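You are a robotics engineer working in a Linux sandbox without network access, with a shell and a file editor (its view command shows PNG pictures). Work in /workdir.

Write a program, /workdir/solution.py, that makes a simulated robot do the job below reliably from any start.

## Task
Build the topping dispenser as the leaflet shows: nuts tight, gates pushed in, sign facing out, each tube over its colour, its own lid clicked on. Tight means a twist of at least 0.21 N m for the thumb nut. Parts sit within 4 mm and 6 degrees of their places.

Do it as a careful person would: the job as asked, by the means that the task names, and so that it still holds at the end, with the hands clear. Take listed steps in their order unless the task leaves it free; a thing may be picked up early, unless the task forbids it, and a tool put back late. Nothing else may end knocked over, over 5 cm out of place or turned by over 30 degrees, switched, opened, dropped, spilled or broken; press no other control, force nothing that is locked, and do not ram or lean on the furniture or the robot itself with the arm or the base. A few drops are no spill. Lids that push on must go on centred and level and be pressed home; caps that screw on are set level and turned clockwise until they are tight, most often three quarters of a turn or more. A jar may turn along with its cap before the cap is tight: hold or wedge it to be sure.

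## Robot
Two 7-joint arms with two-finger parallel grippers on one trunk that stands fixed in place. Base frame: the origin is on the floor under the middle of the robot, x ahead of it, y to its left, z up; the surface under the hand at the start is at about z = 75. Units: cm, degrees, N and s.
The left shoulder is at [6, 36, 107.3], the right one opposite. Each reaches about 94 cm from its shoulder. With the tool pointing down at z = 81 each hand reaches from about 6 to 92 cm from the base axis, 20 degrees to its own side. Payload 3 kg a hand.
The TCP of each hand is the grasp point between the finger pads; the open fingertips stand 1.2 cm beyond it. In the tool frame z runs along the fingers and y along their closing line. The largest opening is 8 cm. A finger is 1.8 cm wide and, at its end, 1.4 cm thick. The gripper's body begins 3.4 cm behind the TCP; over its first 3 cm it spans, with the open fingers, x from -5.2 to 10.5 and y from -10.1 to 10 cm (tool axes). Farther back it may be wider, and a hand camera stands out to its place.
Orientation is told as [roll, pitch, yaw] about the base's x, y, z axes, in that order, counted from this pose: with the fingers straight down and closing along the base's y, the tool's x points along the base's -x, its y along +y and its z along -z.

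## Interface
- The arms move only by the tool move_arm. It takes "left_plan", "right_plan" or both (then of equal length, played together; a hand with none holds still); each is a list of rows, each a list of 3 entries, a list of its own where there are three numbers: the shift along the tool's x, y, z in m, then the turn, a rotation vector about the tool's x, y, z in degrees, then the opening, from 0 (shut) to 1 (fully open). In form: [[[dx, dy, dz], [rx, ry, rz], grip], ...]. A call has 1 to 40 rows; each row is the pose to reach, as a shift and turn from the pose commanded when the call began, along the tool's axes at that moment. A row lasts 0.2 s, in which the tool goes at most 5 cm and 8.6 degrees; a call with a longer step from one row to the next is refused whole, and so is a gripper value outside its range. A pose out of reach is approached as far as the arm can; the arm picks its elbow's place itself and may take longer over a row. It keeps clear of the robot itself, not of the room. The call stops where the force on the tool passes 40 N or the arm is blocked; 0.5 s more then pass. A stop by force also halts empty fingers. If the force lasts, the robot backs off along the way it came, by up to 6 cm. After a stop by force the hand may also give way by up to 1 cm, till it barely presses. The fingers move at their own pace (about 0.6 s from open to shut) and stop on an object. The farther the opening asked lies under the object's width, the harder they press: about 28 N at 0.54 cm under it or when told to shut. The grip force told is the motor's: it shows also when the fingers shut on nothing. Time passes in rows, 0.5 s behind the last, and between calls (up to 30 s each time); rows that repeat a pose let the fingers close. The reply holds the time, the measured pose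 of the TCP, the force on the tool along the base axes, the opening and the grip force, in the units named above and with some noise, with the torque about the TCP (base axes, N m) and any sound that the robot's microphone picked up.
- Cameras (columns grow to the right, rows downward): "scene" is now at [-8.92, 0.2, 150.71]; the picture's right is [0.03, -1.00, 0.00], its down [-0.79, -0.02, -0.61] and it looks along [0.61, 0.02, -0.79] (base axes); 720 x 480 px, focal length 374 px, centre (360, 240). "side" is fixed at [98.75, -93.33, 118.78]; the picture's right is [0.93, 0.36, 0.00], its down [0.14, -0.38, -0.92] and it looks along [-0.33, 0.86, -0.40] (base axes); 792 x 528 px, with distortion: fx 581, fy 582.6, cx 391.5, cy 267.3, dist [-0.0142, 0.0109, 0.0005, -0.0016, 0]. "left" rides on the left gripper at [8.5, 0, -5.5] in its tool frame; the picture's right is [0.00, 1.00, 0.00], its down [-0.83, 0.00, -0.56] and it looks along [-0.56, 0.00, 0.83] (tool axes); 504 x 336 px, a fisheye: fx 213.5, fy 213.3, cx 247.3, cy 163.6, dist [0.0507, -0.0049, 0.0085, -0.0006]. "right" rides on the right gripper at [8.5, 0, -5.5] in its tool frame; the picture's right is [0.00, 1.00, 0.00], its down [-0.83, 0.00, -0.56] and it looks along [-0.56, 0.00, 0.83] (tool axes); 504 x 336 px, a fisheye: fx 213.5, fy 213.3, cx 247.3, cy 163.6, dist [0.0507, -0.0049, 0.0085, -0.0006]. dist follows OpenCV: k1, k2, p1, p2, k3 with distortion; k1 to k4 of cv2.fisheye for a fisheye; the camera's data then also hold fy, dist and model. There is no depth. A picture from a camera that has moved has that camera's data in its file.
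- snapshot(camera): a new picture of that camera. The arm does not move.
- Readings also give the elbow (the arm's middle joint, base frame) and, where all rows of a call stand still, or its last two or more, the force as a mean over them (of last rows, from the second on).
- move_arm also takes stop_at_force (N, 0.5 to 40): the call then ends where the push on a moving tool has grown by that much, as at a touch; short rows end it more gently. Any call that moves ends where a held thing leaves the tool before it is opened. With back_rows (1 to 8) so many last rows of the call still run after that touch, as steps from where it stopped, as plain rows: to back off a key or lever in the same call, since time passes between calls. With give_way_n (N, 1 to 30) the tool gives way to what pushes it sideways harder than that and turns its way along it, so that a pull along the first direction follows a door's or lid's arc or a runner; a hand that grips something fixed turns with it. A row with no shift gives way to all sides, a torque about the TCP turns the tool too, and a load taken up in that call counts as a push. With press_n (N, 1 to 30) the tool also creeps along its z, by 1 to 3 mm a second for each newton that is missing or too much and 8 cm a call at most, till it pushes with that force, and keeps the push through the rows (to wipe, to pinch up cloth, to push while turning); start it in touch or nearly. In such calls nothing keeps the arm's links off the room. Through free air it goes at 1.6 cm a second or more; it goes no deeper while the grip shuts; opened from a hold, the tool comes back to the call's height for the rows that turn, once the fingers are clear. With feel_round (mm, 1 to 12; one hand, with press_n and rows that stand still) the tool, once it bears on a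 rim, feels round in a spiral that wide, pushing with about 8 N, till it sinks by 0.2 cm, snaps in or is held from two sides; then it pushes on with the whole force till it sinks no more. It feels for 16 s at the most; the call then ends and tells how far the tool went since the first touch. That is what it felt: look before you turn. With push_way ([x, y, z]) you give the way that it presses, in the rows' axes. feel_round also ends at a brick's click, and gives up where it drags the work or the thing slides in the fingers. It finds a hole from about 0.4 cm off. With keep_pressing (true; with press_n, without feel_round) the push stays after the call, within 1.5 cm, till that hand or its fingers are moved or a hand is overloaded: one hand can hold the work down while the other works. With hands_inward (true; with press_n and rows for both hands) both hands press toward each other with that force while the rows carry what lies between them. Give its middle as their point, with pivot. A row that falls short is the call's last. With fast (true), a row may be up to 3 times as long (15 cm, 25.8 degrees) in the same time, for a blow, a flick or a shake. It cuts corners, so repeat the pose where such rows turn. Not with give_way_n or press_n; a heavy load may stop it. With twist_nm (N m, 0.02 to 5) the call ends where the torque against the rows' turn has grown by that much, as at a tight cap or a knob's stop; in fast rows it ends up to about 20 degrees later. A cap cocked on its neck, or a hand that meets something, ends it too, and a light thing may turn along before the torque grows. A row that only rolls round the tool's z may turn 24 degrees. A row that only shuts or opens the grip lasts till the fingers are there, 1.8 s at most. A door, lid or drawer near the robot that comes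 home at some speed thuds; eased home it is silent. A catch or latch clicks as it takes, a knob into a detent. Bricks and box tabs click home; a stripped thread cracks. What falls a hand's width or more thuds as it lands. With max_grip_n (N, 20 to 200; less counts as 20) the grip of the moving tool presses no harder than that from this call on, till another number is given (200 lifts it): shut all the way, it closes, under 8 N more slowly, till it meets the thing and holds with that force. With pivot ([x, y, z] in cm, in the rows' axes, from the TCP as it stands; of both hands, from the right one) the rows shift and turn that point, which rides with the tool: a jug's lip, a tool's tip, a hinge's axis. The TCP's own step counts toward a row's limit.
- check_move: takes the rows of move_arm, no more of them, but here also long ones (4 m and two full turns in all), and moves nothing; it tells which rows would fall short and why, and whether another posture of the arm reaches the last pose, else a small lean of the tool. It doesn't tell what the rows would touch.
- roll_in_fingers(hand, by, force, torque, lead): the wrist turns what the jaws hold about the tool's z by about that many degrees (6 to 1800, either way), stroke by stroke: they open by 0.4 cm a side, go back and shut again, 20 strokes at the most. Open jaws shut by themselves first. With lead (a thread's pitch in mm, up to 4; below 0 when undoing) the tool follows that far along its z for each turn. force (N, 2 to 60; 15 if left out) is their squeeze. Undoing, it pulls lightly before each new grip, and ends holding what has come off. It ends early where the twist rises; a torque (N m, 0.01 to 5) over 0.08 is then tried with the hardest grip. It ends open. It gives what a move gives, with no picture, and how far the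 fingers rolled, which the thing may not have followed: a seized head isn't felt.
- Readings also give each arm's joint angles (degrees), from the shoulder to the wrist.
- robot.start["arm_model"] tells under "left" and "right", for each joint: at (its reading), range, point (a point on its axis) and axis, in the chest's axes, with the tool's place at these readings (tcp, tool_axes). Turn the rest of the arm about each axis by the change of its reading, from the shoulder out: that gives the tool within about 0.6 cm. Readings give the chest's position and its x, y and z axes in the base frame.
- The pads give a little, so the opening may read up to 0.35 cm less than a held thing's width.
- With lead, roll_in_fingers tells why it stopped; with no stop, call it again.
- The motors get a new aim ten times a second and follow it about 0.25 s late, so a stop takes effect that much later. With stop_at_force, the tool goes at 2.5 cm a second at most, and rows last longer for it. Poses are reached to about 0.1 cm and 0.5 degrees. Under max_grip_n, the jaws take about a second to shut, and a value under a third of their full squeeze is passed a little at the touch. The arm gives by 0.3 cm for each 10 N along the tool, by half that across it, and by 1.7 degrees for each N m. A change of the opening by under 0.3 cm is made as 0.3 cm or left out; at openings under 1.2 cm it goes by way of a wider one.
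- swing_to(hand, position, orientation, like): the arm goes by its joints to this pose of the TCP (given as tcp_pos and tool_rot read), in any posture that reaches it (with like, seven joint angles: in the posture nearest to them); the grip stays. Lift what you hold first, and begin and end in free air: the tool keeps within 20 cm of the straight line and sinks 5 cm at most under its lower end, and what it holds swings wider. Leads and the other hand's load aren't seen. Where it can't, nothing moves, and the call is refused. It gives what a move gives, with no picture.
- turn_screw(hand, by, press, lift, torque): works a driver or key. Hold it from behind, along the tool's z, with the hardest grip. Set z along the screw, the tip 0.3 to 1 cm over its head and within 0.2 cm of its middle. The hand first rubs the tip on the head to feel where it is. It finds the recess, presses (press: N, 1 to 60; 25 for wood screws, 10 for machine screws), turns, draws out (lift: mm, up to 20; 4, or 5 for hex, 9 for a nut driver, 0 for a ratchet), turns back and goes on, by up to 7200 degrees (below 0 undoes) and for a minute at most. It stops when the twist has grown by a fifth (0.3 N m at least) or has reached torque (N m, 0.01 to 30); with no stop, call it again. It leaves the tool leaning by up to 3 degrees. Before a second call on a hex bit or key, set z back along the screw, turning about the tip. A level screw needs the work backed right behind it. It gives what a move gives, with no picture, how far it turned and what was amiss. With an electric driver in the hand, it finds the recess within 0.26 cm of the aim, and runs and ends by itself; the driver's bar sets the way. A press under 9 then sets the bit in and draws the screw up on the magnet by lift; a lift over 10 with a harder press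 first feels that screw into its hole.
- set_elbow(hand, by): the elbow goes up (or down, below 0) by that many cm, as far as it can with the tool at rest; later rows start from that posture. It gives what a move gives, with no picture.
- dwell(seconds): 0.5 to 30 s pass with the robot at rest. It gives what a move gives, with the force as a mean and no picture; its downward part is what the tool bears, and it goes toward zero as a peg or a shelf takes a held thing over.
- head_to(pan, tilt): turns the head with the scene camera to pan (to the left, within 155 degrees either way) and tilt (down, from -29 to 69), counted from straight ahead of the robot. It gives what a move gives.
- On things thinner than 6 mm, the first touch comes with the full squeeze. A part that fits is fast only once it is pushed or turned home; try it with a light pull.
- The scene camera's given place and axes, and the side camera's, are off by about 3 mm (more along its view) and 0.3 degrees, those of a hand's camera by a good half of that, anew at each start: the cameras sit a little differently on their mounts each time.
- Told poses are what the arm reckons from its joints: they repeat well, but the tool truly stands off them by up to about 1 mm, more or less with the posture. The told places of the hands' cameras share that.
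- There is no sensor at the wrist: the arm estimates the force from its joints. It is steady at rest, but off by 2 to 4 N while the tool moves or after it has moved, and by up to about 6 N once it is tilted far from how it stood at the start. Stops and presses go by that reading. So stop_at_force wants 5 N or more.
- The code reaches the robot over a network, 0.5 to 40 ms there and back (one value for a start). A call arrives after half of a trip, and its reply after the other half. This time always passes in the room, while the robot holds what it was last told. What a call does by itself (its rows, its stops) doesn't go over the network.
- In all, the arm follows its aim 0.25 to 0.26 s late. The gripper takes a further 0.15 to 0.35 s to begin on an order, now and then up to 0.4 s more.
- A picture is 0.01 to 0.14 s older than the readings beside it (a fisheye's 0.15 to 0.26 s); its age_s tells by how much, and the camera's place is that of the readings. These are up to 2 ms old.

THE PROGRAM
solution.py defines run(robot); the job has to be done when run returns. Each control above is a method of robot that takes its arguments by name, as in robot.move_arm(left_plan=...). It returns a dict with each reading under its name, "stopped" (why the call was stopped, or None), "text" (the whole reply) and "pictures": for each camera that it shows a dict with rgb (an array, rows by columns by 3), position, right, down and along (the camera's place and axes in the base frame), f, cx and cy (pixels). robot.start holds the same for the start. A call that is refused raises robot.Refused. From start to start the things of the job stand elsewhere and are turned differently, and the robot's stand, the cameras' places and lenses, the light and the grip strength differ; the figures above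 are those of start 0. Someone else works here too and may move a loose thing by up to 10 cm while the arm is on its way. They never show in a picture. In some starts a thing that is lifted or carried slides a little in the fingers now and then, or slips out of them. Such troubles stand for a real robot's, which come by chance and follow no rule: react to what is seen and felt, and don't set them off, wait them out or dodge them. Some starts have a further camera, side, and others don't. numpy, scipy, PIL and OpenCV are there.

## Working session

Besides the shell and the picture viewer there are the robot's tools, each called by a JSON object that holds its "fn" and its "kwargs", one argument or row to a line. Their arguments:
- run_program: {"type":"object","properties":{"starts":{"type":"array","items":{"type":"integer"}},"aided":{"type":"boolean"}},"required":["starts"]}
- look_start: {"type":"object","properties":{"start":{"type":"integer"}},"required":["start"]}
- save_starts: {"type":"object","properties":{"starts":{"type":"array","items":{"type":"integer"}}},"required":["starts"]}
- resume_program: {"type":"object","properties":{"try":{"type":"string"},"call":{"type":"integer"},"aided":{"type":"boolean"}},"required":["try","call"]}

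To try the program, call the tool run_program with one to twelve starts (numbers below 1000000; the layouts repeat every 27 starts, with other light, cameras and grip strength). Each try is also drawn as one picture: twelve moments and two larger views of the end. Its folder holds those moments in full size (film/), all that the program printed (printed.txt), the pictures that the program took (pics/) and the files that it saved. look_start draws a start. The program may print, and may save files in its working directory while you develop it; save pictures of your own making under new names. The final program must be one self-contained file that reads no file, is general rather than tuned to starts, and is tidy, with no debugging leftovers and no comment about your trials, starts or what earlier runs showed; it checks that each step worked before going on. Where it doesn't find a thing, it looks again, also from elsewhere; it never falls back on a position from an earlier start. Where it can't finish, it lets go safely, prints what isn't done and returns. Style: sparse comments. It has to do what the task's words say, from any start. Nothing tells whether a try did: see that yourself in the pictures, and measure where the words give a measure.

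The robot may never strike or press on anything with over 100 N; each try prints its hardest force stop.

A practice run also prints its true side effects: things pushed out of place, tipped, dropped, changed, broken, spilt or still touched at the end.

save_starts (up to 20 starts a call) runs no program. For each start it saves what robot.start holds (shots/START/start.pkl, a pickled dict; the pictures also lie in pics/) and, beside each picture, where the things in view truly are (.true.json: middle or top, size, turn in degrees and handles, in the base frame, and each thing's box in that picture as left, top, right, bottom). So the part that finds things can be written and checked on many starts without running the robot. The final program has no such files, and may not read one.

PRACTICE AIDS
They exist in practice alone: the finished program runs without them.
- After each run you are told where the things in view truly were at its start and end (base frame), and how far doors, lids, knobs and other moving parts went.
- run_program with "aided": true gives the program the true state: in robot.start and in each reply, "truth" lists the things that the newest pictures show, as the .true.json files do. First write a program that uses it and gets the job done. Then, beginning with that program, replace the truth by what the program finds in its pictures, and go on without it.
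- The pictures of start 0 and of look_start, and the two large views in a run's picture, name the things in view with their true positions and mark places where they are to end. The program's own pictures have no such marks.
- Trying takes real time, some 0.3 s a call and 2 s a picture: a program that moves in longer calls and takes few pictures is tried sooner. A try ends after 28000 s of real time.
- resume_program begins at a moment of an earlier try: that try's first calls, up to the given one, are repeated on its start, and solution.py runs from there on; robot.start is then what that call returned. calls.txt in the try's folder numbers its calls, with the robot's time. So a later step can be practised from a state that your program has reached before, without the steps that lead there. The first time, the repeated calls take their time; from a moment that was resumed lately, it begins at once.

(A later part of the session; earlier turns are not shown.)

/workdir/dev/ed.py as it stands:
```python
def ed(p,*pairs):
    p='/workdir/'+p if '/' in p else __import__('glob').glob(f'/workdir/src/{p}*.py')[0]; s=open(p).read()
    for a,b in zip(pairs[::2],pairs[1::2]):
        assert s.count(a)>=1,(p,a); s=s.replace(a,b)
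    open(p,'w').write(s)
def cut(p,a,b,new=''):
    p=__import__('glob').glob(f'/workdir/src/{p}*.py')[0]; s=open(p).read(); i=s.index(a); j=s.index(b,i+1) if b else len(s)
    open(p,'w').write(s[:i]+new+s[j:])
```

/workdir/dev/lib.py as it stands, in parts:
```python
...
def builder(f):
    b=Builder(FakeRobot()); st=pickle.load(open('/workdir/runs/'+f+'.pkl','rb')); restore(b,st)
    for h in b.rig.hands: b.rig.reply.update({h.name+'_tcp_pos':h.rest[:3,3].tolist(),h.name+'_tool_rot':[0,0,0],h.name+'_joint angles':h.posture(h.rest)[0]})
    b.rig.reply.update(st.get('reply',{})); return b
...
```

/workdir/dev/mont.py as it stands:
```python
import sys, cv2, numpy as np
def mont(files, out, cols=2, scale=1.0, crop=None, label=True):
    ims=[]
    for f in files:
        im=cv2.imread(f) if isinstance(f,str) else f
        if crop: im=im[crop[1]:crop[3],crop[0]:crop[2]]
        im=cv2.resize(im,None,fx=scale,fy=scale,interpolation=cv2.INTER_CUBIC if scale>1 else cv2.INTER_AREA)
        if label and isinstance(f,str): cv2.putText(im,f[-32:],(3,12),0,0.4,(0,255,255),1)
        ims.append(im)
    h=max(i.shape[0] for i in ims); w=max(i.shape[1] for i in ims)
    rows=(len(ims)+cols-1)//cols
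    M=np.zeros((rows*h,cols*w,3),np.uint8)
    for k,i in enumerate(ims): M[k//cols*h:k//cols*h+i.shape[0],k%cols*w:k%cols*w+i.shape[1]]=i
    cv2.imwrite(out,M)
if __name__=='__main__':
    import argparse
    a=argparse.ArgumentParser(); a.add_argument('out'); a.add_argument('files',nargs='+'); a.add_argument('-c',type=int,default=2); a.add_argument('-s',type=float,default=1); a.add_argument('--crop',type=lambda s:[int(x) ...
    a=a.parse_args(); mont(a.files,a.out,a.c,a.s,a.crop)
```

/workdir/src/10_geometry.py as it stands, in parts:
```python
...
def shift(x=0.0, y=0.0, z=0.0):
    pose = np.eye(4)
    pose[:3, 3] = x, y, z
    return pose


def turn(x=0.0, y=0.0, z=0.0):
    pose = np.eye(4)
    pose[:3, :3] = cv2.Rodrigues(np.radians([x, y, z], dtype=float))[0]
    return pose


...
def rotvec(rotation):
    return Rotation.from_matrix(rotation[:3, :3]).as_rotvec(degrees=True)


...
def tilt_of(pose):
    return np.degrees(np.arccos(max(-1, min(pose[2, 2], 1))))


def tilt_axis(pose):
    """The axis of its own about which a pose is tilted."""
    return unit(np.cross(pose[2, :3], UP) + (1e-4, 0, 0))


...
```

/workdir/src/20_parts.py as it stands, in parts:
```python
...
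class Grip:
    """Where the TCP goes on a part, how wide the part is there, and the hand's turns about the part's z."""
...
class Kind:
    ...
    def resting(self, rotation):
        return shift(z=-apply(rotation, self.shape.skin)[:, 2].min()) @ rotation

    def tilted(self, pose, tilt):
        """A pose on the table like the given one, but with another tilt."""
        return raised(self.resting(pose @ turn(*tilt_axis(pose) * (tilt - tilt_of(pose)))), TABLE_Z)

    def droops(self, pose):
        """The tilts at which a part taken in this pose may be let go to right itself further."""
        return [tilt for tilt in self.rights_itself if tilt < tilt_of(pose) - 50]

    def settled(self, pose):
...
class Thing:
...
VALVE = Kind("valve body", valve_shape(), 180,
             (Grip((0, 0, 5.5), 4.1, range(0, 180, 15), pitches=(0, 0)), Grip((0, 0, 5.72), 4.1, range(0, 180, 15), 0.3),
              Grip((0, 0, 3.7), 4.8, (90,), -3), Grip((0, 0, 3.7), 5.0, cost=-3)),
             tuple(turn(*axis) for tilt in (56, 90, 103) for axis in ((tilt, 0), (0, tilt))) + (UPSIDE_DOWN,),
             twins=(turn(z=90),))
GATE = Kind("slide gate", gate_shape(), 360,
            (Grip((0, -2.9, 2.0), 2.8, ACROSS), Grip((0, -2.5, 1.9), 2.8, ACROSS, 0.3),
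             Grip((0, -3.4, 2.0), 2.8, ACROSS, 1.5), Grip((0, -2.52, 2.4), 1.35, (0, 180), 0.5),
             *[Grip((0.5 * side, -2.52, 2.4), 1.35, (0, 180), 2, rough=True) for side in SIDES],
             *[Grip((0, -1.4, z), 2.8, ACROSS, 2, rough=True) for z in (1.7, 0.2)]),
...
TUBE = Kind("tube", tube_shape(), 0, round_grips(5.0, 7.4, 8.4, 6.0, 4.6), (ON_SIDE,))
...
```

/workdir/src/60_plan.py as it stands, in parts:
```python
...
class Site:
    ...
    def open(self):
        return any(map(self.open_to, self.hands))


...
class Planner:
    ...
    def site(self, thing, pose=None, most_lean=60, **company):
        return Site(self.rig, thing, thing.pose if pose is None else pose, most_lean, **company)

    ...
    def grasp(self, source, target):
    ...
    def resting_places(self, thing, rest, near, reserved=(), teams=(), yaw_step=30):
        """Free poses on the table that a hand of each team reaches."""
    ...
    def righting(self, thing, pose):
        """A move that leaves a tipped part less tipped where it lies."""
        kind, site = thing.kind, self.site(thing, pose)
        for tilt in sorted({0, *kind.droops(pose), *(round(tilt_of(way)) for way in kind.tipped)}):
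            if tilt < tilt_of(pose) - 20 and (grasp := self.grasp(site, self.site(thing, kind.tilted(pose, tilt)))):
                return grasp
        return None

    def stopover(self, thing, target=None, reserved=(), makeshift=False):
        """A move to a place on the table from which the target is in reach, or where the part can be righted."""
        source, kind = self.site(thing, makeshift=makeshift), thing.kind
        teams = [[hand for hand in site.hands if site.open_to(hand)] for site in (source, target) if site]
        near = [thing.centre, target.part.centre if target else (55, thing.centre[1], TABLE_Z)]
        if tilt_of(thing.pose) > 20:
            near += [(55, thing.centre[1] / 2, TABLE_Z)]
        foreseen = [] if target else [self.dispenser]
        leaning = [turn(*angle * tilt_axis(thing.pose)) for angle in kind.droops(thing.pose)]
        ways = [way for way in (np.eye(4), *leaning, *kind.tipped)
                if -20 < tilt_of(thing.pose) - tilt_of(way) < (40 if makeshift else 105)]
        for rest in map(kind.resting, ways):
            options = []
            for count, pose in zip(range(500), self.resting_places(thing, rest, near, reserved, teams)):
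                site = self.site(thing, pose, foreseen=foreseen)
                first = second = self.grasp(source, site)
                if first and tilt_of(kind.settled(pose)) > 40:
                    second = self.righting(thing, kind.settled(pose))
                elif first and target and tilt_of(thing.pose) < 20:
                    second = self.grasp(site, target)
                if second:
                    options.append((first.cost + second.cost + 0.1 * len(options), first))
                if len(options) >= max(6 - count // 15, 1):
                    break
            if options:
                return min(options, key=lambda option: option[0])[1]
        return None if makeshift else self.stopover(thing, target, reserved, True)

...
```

```bash
cd /workdir && cat > /tmp/e.py <<'EOF'
exec(open('/workdir/dev/ed.py').read())
ed('20','Grip((0, 0, 3.7), 5.0, cost=-3)),','Grip((0, 0, 3.7), 5.0, cost=-3),\n              Grip((0, 0, 2.3), 4.8, (90,), 2, rough=True)),',
'''    def droops(self, pose):
        """The tilts at which a part taken in this pose may be let go to right itself further."""
        return [tilt for tilt in self.rights_itself if tilt < tilt_of(pose) - 50]
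''','''    def less_tipped(self, pose):
        """The poses in which a part that is turned back from this one may be let go, the most upright first."""
        ups = np.array([(way @ symmetry)[2, :3] for way in self.tipped for symmetry in self.symmetries])
        tilts = [tilt for tilt in map(round, map(tilt_of, self.tipped))
                 if tilt < tilt_of(pose) - 20 and (ups @ self.tilted(pose, tilt)[2, :3]).max() > 0.98]
        tilts += [tilt for tilt in self.rights_itself if tilt < tilt_of(pose) - 50]
        return [self.tilted(pose, tilt) for tilt in sorted({0, *tilts})]
''')
cut('60','        kind, site = thing.kind, self.site(thing, pose)','    def stopover','''        site = self.site(thing, pose)
        return next(filter(None, (self.grasp(site, self.site(thing, goal)) for goal in thing.kind.less_tipped(pose))), None)

''')
cut('60','        leaning = [turn','            options = []','''        tilt = tilt_of(thing.pose)
        rests = [turn(*tilt_axis(pose) * tilt_of(pose)) for pose in kind.less_tipped(thing.pose)]
        rests += [way for way in kind.tipped if abs(tilt_of(way) - tilt) <= 20]
        for rest in [kind.resting(rest) for rest in rests if tilt - tilt_of(rest) < (75 if makeshift else 105)]:
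''')
EOF
python /tmp/e.py; cat > /tmp/t.py <<'EOF'
exec(open('dev/lib.py').read())
B=builder('dry/13_12'); b=B.bench; pl=B.planner; rig=B.rig
for kind in(GATE,NUT,LIDS[0],CUP,VALVE,TUBE):
  t=Thing(kind,shift(0,0,0)); b.things.append(t)
  for way in kind.tipped:
    ps=list(itertools.islice(pl.resting_places(t,kind.resting(way),[(55,0,75)],teams=[rig.hands]),1000))[::11]; t0=time.time()
    g=[pl.righting(t,p) for p in ps]
    print(kind.name,rotvec(way).round(),'rightable',Counter(round(tilt_of(x.goal)) for x in g if x),len(ps),'%.0fs'%(time.time()-t0))
EOF
python /tmp/t.py
```

```text
slide gate [ 0. 90.  0.] rightable Counter({30: 5, 15: 5}) 58 2s
slide gate [ -0. -90.  -0.] rightable Counter({30: 5, 15: 5}) 58 2s
slide gate [90.  0.  0.] rightable Counter({30: 6}) 68 3s
slide gate [-160.   -0.   -0.] rightable Counter({70: 1}) 55 2s
thumb nut [90.  0.  0.] rightable Counter({30: 10, 15: 4}) 86 13s
thumb nut [180.   0.   0.] rightable Counter({105: 19}) 91 18s
brown lid [90.  0.  0.] rightable Counter({15: 17, 0: 10, 30: 6}) 71 12s
brown lid [180.   0.   0.] rightable Counter({90: 4}) 54 8s
cup [90.  0.  0.] rightable Counter({0: 24, 30: 8, 15: 5}) 63 11s
cup [180.   0.   0.] rightable Counter({105: 29}) 63 14s
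valve body [56.  0.  0.] rightable Counter({0: 29}) 55 12s
valve body [ 0. 56.  0.] rightable Counter({0: 36}) 55 13s
valve body [90.  0.  0.] rightable Counter({56: 23, 0: 13}) 54 5s
valve body [ 0. 90.  0.] rightable Counter({56: 27, 0: 12}) 54 4s
valve body [103.   0.   0.] rightable Counter({56: 15, 0: 7}) 55 3s
valve body [  0. 103.   0.] rightable Counter({56: 16, 0: 10}) 55 3s
valve body [180.   0.   0.] rightable Counter({103: 7, 90: 4}) 54 4s
tube [90.  0.  0.] rightable Counter({0: 17}) 37 4s
```

```bash
cd /workdir && ls && wc -l src/* && nproc
```

```text
benches
build.py
dev
pics
runs
shots
solution.py
src
start0
view
   304 src/10_geometry.py
   238 src/20_parts.py
   270 src/30_view.py
   186 src/40_find.py
   117 src/45_bench.py
   355 src/50_arm.py
   368 src/60_plan.py
   443 src/70_handle.py
   249 src/90_run.py
  2530 total
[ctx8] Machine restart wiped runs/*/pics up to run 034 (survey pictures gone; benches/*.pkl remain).
2
```

```bash
cd /workdir && cat dev/dryall.sh && cat build.py && cat dev/harness.py && ls runs | tail -5
```

```text
#!/bin/bash
cd /workdir; L=${@:-$(seq 0 26)}; echo $L | tr ' ' '\n' | xargs -P 2 -n 1 timeout 1500 python dev/dry.py 2>&1 | sed 's/relay://g; s/ _t / /; s/ _r / /' | grep "^[0-9]\|Error\|src/" | sort -nu | cut -c1-260
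"""python build.py [final] [extra.py]: concatenates src/*.py; lines ending in #DEV are kept only in practice builds."""
import sys,glob,re
final='final' in sys.argv
text=''.join(open(f).read() for f in sorted(glob.glob('/workdir/src/[0-9]*.py')))
if final: text=''.join(l for l in text.splitlines(True) if not l.rstrip().endswith('#DEV'))
else:
    text='import os\nos.environ.update(OPENBLAS_NUM_THREADS="1", OMP_NUM_THREADS="1")\n'+text
    text+=open('/workdir/dev/harness.py').read()
    for f in sys.argv[1:]: text+='RESUME = pickle.loads(%r)\n'%open(f,'rb').read() if f.endswith('.pkl') else 'LAST = %s\n'%f if f.isdigit() else open(f).read()
compile(text,'solution.py','exec'); open('/workdir/solution.py','w').write(text); print(len(text.splitlines()),'lines')


# ---- practice harness
import time, pickle, traceback
cv2.setNumThreads(1)
np.set_printoptions(suppress=True, linewidth=200, precision=2)
KINDS = {k.name: k for k in list(globals().values()) + LIDS if isinstance(k, Kind)}
_S = dict(file=None, t0=time.time(), calls=0, pics=0, quiet=False)
def log(*a):
    if _S['quiet']: return
    text = ' '.join('%.2f' % x if isinstance(x, (float, np.floating)) else str(x) for x in a)
    if _S['file'] is None: print(text)
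    else: print('[%d %ds]' % (_S['calls'], time.time() - _S['t0']), text, file=_S['file'], flush=True)
def P(pose): return '(%.2f %.2f %.2f|%.1f t%.1f)' % (*pose[:3, 3], yaw_of(pose), tilt_of(pose))
def dump(bench):
    if _S['file']:
        pickle.dump([(t.kind.name, t.pose, t.score, t.flavour) for t in [bench.table, bench.wall] + bench.things], open('bench_%04d.pkl' % _S['calls'], 'wb'))
def undump(rows):
    b = Bench.__new__(Bench); b.table, b.wall, *b.things = [Thing(KINDS[r[0]], np.array(r[1]), *r[2:4]) for r in rows]; rim = b.table.surface()[:, :2]; b.area = rim.min(0) - 2, rim.max(0) + 2; return b
def overlay(v, things, s=2, box=None, gamma=.8):
    im = cv2.resize(np.clip(255 * (v.rgb[..., ::-1] / 255) ** gamma, 0, 255).astype('u1'), None, fx=s, fy=s, interpolation=cv2.INTER_CUBIC)
    v = copy.copy(v); v.carried = []
    for t in things:
        m = Matches(v, t.kind.shape, t.pose, 4, [(u.kind.shape, u.pose) for u in things if u is not t])
        tr = m.trust() / m.weight
        for p, w in zip(m.pixels, tr): cv2.circle(im, tuple(np.round((p + .5) * s - .5).astype(int).tolist()), 1 if s > 1 else 0, (0, 255, 0) if w > .4 else (0, 0, 255), -1)
    return im if box is None else im[box[1] * s:box[3] * s, box[0] * s:box[2] * s]
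_call, _look = Rig.call, Rig.look
def _flush(rig):
    last = _S.pop('view', None)
    if last and _S['file']:
        n, v, hand, gap = last
        with open('views.pkl', 'ab') as f:
            pickle.dump(dict(call=n, pic=_S['pics'], hand=hand.name, tool=v.tool, mount=inverse(v.tool) @ v.pose, gap=gap, grey=v.grey,
                things=[(t.kind.name, t.pose, t.score, t.flavour) for t in [rig.bench.table, rig.bench.wall] + rig.bench.things] if rig.bench else None), f)
def _logged(self, control, **a):
    _flush(self)
    r = _call(self, control, **a); _S['calls'] += 1
    if control == 'snapshot' and _S['file']:
        p = r['pictures'][a['camera']]; p = dict({k: p[k] for k in ('f', 'fy', 'cx', 'cy', 'dist')}, jpg=cv2.imencode('.jpg', np.asarray(p['rgb'])[..., ::-1], [cv2.IMWRITE_JPEG_QUALITY, 96, cv2.IMWRITE_JPEG_SAMPLING_FACTOR, cv2.IMWRITE_JPEG_SAMPLING_FACTOR_444])[1].tobytes(), truth=r.get('truth'))
        with open('jpg_%02d.pkl' % (_S['calls'] // 100), 'ab') as f: pickle.dump((_S['calls'], p), f)
    extra = [l for l in r['text'].split('\n') if l and not l.startswith(('left_', 'right_', 'chest', 'head', 'clock'))]
    opts = {k: v for k, v in a.items() if not k.endswith('_plan')}
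    if control != 'snapshot' and (r['stopped'] or opts):
        h = a.get('hand') or ('left' if 'left_plan' in a else 'right')
        log('   ', control, {k: np.round(v, 2).tolist() if isinstance(v, (list, float)) else v for k, v in opts.items()}, h, self.reply[h + '_tcp_pos'], 'F', self.reply[h + '_contact_force'], 'T', self.reply[h + '_ft_torque'], 'gap', self.reply[h + '_finger_gap'], ' | '.join(extra)[:400])
    elif any('sound' in l.lower() or 'heard' in l.lower() for l in extra): log('   ', control, ' | '.join(extra)[:300])
    return r
def _looked(self, hand):
    v = _look(self, hand); _S['rig'] = self; _S['pics'] += 1; _S['view'] = (_S['calls'], v, hand, hand.gap); return v
Rig.call, Rig.look = _logged, _looked
_run = run
def run(robot):
    _S['file'] = open('log.txt', 'w'); _S['t0'] = time.time(); _S['calls'] = _S['pics'] = 0
    st = globals().get('RESUME')
    if st:
        _S['calls'] = st['calls']; fake = dict(right=[1, 0, 0], down=[0, 1, 0], along=[0, 0, 1], position=[0, 0, 0])
        robot.start.update(pictures=dict(left=fake, right=fake), arm_model=dict(left=st['hands'][0][3], right=st['hands'][1][3]))
    try: (globals().get('practice') or _run)(robot)
    except Exception: log(traceback.format_exc()); print(traceback.format_exc()[-250:])
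    if 'rig' in _S: _flush(_S['rig'])
    log('end; cpu', time.process_time())

def _state(b):
    T = [b.bench.table, b.bench.wall] + b.bench.things
    return dict(step=_S['step'], calls=_S['calls'], reply={k: v for k, v in b.rig.reply.items() if k.startswith(('left_', 'right_', 'chest'))}, things=[(t.kind.name, t.pose, t.score, t.flavour, T.index(t.parent) if t.parent else None) for t in T], area=b.bench.area,
        fitted={(k.name, p): T.index(t) for (k, p), t in b.fitted.items()}, hands=[(h.mount, h.grey, h.opening, h.model) for h in b.rig.hands],
        rest={k: v for k, v in vars(b).items() if isinstance(v, np.ndarray)})
def restore(b, st):
    b.bench = b.rig.bench = undump(st['things']); b.bench.area = st['area']; b.planner = Planner(b.rig)
    T = [b.bench.table, b.bench.wall] + b.bench.things
    for t, r in zip(T, st['things']): t.parent = T[r[4]] if r[4] else None
    b.fitted = {(KINDS[k], p): T[i] for (k, p), i in st['fitted'].items()}
    for h, r in zip(b.rig.hands, st['hands']): h.mount, h.grey, h.opening, h.model = r
    vars(b).update(st['rest'])
def skip(b, name):
    _S['step'] = _S.get('step', -1) + 1
    st = globals().get('RESUME')
    if st and _S['step'] < st['step'] or _S['step'] > globals().get('LAST', 99) + 1 or _S['step'] in globals().get('SKIP', ()): return True
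    if st and _S['step'] == st['step']: restore(b, st)
    log('STEP', _S['step'], name)
    if b.bench: pickle.dump(_state(b), open('state_%02d.pkl' % _S['step'], 'wb'))
    return _S['step'] > globals().get('LAST', 99)
035_start64
035_start67
035_start70
035_start73
dry
```

```bash
cd /workdir && cat src/20_parts.py
```

```text
# ---------------------------------------------------------------- the kit

SIDES = (-1, 1)
COLUMNS = (-1, 0, 1)
PITCH = 7.6
ROW_Y = 0.7
POST_X = 14.0
CLIP_Y = -4.9
BASE_TOP = 1.6
POST_TOP = 9.4
TRAY_FLOOR = 0.4
NUT_HEIGHT = 1.77
BRIDGE_TOP = POST_TOP + 1.2
FLAVOURS = ("brown", "pink", "green")


@dataclass(frozen=True)
class Grip:
    """Where the TCP goes on a part, how wide the part is there, and the hand's turns about the part's z."""
    centre: tuple
    width: float
    yaws: tuple = (0,)
    cost: float = 0.0
    play: float = 1.6
    pitches: tuple = (-180, 180)
    rough: bool = False  # good only for moving the part on the table
    slant: tuple = (0, 0, 0)  # of the grip's axes against the part's


@dataclass(eq=False)
class Kind:
    name: str
    shape: Shape
    period: int = 360  # of its symmetry about z, 0 if it is round
    grips: tuple = ()
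    tipped: tuple = ()  # other ways to lie than upright
    rights_itself: tuple = ()  # tilts from which it drops to a less tipped way to lie
    leads: tuple = ((0, 0, 0),)  # the points that enter its seat first
    twins: tuple = ()  # turns after which it looks nearly the same
    deck: float = None  # the height at which a fallen part may lie on it

    @cached_property
    def symmetries(self):
        return [turn(z=yaw) for yaw in range(0, 360, self.period or 15)]

    def resting(self, rotation):
        return shift(z=-apply(rotation, self.shape.skin)[:, 2].min()) @ rotation

    def tilted(self, pose, tilt):
        """A pose on the table like the given one, but with another tilt."""
        return raised(self.resting(pose @ turn(*tilt_axis(pose) * (tilt - tilt_of(pose)))), TABLE_Z)

    def less_tipped(self, pose):
        """The poses in which a part that is turned back from this one may be let go, the most upright first."""
        ups = np.array([(way @ symmetry)[2, :3] for way in self.tipped for symmetry in self.symmetries])
        tilts = [tilt for tilt in map(round, map(tilt_of, self.tipped))
                 if tilt < tilt_of(pose) - 20 and (ups @ self.tilted(pose, tilt)[2, :3]).max() > 0.98]
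        tilts += [tilt for tilt in self.rights_itself if tilt < tilt_of(pose) - 50]
        return [self.tilted(pose, tilt) for tilt in sorted({0, *tilts})]

    def settled(self, pose):
        return self.tilted(pose, max(tilt for tilt in (0, *map(tilt_of, self.tipped)) if tilt < tilt_of(pose) + 5))


@dataclass(eq=False)
class Thing:
    kind: Kind
    pose: np.ndarray
    score: float = 1.0
    flavour: str = None
    parent: "Thing" = None

    @property
    def centre(self):
        return apply(self.pose, self.kind.shape.centre)

    def distance(self, points):
        return self.kind.shape.distance(apply(inverse(self.pose), points))

    def surface(self, count=10000):
        return apply(self.pose, thinned(self.kind.shape.skin, count))


def span(half, middle=0.0):
    return middle - half, middle + half


def stand_shape():
    rib, clip = (BASE_TOP, BASE_TOP + 0.4), (BASE_TOP, 2.8)
    solids = [Box(span(15.74), span(6.03), (0, 1.43), "black")]
    for side in SIDES:
        solids += [Round((BASE_TOP, POST_TOP), 0.9, at=(side * POST_X, ROW_Y)),
                   Round((POST_TOP, 11.65), 0.37, at=(side * POST_X, ROW_Y)),
                   Box(span(6.05), span(0.14, ROW_Y + side * 4.05), rib),
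                   Box(span(0.14, side * 11.85), span(2.5, ROW_Y), rib),
                   Box(span(0.15, side * 9.25), span(0.62, CLIP_Y), clip)]
        solids += [Box(span(0.84, side * 8.26), span(0.16, CLIP_Y + cheek * 0.46), clip) for cheek in SIDES]
    return Shape(solids)


def tray_shape():
    solids = [Box(span(11.2), span(3.4), (0, 0.28), "grey", drawn=False)]
    solids += [Round((0.28, 0.72), 2.94, bore=2.67, at=(k * PITCH, 0)) for k in COLUMNS]
    for side, (half, z) in itertools.product(SIDES, ((3.42, (0.2, 0.7)), (3.55, (0.7, 1.2)), (3.66, (1.2, 1.6)))):
        solids += [Box(span(7.8 + half), span(0.05, side * half), z, drawn=False),
                   Box(span(0.05, side * (7.8 + half)), span(half), z, drawn=False)]
    return Shape(solids, [rectangle(7.8 + half, half, z, 0.3) for half, z in ((3.77, 1.6), (3.58, 1.6), (3.32, 0.28))])


def bridge_shape():
    ribs = [Box(span(0.125, k * PITCH + side * 2.645), span(2.2), (1.2, 1.6), drawn=False)
            for k in COLUMNS for side in SIDES]
    holes = [(k * PITCH, 0, 1.15, -9) for k in COLUMNS] + [(side * POST_X, 0, 0.45, -9) for side in SIDES]
    return Shape([Box(span(15.7), span(2.8), (0, 1.2), "wood", holes=holes)] + ribs)


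def valve_shape():
    return Shape([Round((0, 2.2), 1.06), Box(span(2.4), span(2.5), (2.2, 2.66), "grey"),
                  *[Box((side * 1.59, side * 2.4), span(2.5), (2.66, 3.52)) for side in SIDES],
                  Box(span(2.4), span(2.5), (3.52, 4.04), "grey"), Round((4.04, 5.5), 2.06, bore=1.6)], step=0.2)


def sign_shape():
    labels = [Box(span(2.8, 6 * k), (-0.23, -0.2), (1.4, 2.5), colour, drawn=False)
              for k, colour in enumerate(FLAVOURS, -1)]
    return Shape([Box(span(9), span(0.2), (0, 2.6))] + labels, step=0.2)


def cup_shape():
    return Shape([Round((0, 0.33), 2.45), Round((0.33, 3.15), 2.45, "grey", bore=2.16)], step=0.2)


def gate_shape():
    return Shape([Box(span(1.39), (-1.85, 2.88), (0, 0.7), "orange"),
                  Box(span(1.39), (2.88, 3.19), (0.17, 0.53), drawn=False),
                  Box(span(1.36), (-3.18, -1.85), (0, 2.53), "orange")],
                 [segment((-1.39, 3.19, z), (1.39, 3.19, z), 0.2) for z in (0.17, 0.53)], step=0.2)


def tube_shape():
    return Shape([Round((0, 1.85), 1.48, "filled"), Round((1.85, 3.05), (1.48, 2.45), "filled"),
                  Round((3.05, 7.5), 2.45, "filled"), Round((7.5, 8.9), 2.45), Round((8.9, 9.1), 2.45, "grey")],
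                 [circle(0, 0, 3.05, 2.45, 0.2)], step=0.2)


def lid_shape(colour):
    return Shape([Round((0, 0.7), 2.79, colour, bore=2.5), Round((0.7, 1.37), 2.79, colour)], step=0.2)


def holder_shape():
    rails = [Box(span(6), (side * 0.35, side * 0.94), (0.56, 1.56), "wood") for side in SIDES]
    return Shape([Box(span(6), span(2.2), (0, 0.56), "wood")] + rails)


def outline_shape(top):
    return Shape([Box(span(15.7), span(2.8, ROW_Y), (POST_TOP, 12.4)), Box(span(10.4), span(2.8, ROW_Y), (12.4, top))],
                 step=2)


def axial_grips(width, *heights, yaws=(0,)):
    return tuple(Grip((0, 0, z), width, yaws, 0.3 * k) for k, z in enumerate(heights))


def round_grips(width, *heights):
    """Grips on the axis, and one short of it for a part that is hard to reach."""
    return axial_grips(width, *heights) + (Grip((width / 3, 0, heights[1]), width - 0.1, (0,), 5, 1.6, (10, 60), True),)


def turning_grips(width, *heights):
    """Slanted grips just short of the axis, with which a flat round part can be stood on its rim."""
    return tuple(Grip((0.3 * side, 0, z), width, (0,), 1, 1.6, tuple(sorted((38 * side, 150 * side))), True)
                 for z in heights for side in SIDES)


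def makeshift_grips(thing):
    """Level grips from all sides on a part as it lies. It may turn as the fingers shut."""
    skin, rotation, grips = thing.surface(), thing.pose[:3, :3], []
    grid = np.stack(np.meshgrid(*map(spread, skin.min(0), skin.max(0), [0.12] * 3)), -1).reshape(-1, 3)
    body = grid[thing.distance(grid) < 0.05] - thing.pose[:3, 3]
    low, high = body[:, 2].min(), body[:, 2].max()
    for tips, yaw in itertools.product((high - 0.9, (low + high) / 2 - 0.45), range(0, 180, 15)):
        upper = body[body[:, 2] > tips] @ turn(z=yaw)[:3, :3]
        middle = upper[:, 0].mean()
        x, y, z = upper[np.abs(upper[:, 0] - middle) < 0.9].T
        width, core = np.ptp(y), y[(np.abs(x - middle) < 0.3) & (z > tips + 0.3)]
        if width < 7 and len(core) and np.ptp(y[z > tips + 0.3]) > width - 0.15:
            centre = apply(turn(z=yaw), (middle, y.min() + width / 2, tips + 1.25))
            grips.append(Grip(tuple(centre), width, (yaw, yaw + 180), 3 * (width - np.ptp(core)), min(1.6, 8 - width),
                              (-38, 38), True, tuple(rotvec(rotation.T))))
    return grips


ON_SIDE, UPSIDE_DOWN = turn(x=90), turn(x=180)
ACROSS = (90, 270)
STAND = Kind("stand", stand_shape(), deck=BASE_TOP)
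TRAY = Kind("crumb tray", tray_shape(), 180,
            tuple(Grip((x, 3.6, z), 0.3, (0, 180), z + abs(x)) for x in (0, -4, 4, -8, 8) for z in (1.95, 2.15)),
            deck=TRAY_FLOOR)
BRIDGE = Kind("bridge", bridge_shape(), 180,
              axial_grips(5.6, 1.4, 1.7) + tuple(Grip((x, 0, z), 5.54, ACROSS, z + x / 4, 0.66)
                                                for x in (0, PITCH) for z in (2.46, 2.6, 2.7)),
              leads=((-POST_X, 0, 0), (POST_X, 0, 0)), deck=1.2)
CUP = Kind("cup", cup_shape(), 0, round_grips(4.9, 2.95, 3.25, 2.0, 1.3), (ON_SIDE, UPSIDE_DOWN), (15, 30, 105))
NUT = Kind("thumb nut", Shape([Round((0.4, NUT_HEIGHT), 1.46, "black", bore=0.39), Round((0, 0.4), 0.9)], step=0.2), 0,
           axial_grips(2.95, 1.6, 1.95) + turning_grips(2.95, 1.7, 0.1), (ON_SIDE, UPSIDE_DOWN), (15, 30, 105))
VALVE = Kind("valve body", valve_shape(), 180,
             (Grip((0, 0, 5.5), 4.1, range(0, 180, 15), pitches=(0, 0)), Grip((0, 0, 5.72), 4.1, range(0, 180, 15), 0.3),
              Grip((0, 0, 3.7), 4.8, (90,), -3), Grip((0, 0, 3.7), 5.0, cost=-3),
              Grip((0, 0, 2.3), 4.8, (90,), 2, rough=True)),
             tuple(turn(*axis) for tilt in (56, 90, 103) for axis in ((tilt, 0), (0, tilt))) + (UPSIDE_DOWN,),
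             twins=(turn(z=90),))
GATE = Kind("slide gate", gate_shape(), 360,
            (Grip((0, -2.9, 2.0), 2.8, ACROSS), Grip((0, -2.5, 1.9), 2.8, ACROSS, 0.3),
             Grip((0, -3.4, 2.0), 2.8, ACROSS, 1.5), Grip((0, -2.52, 2.4), 1.35, (0, 180), 0.5),
             *[Grip((0.5 * side, -2.52, 2.4), 1.35, (0, 180), 2, rough=True) for side in SIDES],
             *[Grip((0, -1.4, z), 2.8, ACROSS, 2, rough=True) for z in (1.7, 0.2)]),
            (turn(y=90), turn(y=-90), turn(x=90), turn(x=-160)), (15, 30, 70), ((-1.4, 3.2, 0), (1.4, 3.2, 0)))
TUBE = Kind("tube", tube_shape(), 0, round_grips(5.0, 7.4, 8.4, 6.0, 4.6), (ON_SIDE,))
LIDS = [Kind(f"{colour} lid", lid_shape(colour), 0, round_grips(5.6, 1.4, 1.7) + turning_grips(5.6, -0.3),
             (ON_SIDE, UPSIDE_DOWN), (15, 30)) for colour in FLAVOURS]
SIGN = Kind("sign", sign_shape(), 360, (Grip((0, 0, 2.6), 0.4, (0, 180)),), (turn(x=90), turn(x=-90)))
HOLDER = Kind("sign holder", holder_shape(), 360, (Grip((0, 0, 1.95), 1.9, (0, 180)), Grip((0, 0, 2.2), 1.9, (0, 180), 0.5)))
IN_HOLDER = shift(z=0.6)
RACK_FLOOR = 0.65
RACK_HOLES = [(8.2 * k, y, radius, RACK_FLOOR) for k in COLUMNS for y, radius in ((4, 1.64), (-4, 1.25))]
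RACK = Kind("rack", Shape([Box(span(11.5), span(7), (0, 2.75), "wood", holes=RACK_HOLES)]), deck=2.75)
LEAFLET = Kind("leaflet", Shape([Box(span(21), (0, 0.1), (0.5, 30.5), "grey")],
                                [segment((x, 0, 1.3), (x, 0, 27.4), 0.6) for x in (-10.1, 0, 10.1)]
                                + [segment((-20, 0, z), (20, 0, z), 0.6) for z in (10, 18.7, 27.4)], step=0.6))
LEAFLET_LEAN = turn(x=-30)
EASEL_FOOT = Kind("easel", Shape([Box(span(21), (0, 18.5), (0, 0.5))], step=1), deck=0.5)
TABLE_HALF = np.array([40.5, 60.0])
TABLE = Kind("table", Shape([Box(*map(span, TABLE_HALF), (-0.1, 0), "grey")], step=1.5), 180, deck=0)
ELBOW_ROOM = Kind("room for a hand", Shape([Round((-5, 10), 11)], step=3))
HALF_BUILT, BUILT = Kind("half a dispenser", outline_shape(13.9)), Kind("dispenser", outline_shape(22.4))
WALL = Kind("wall", Shape([Box(span(150), (0, 40), (0, 100))], step=10))
```

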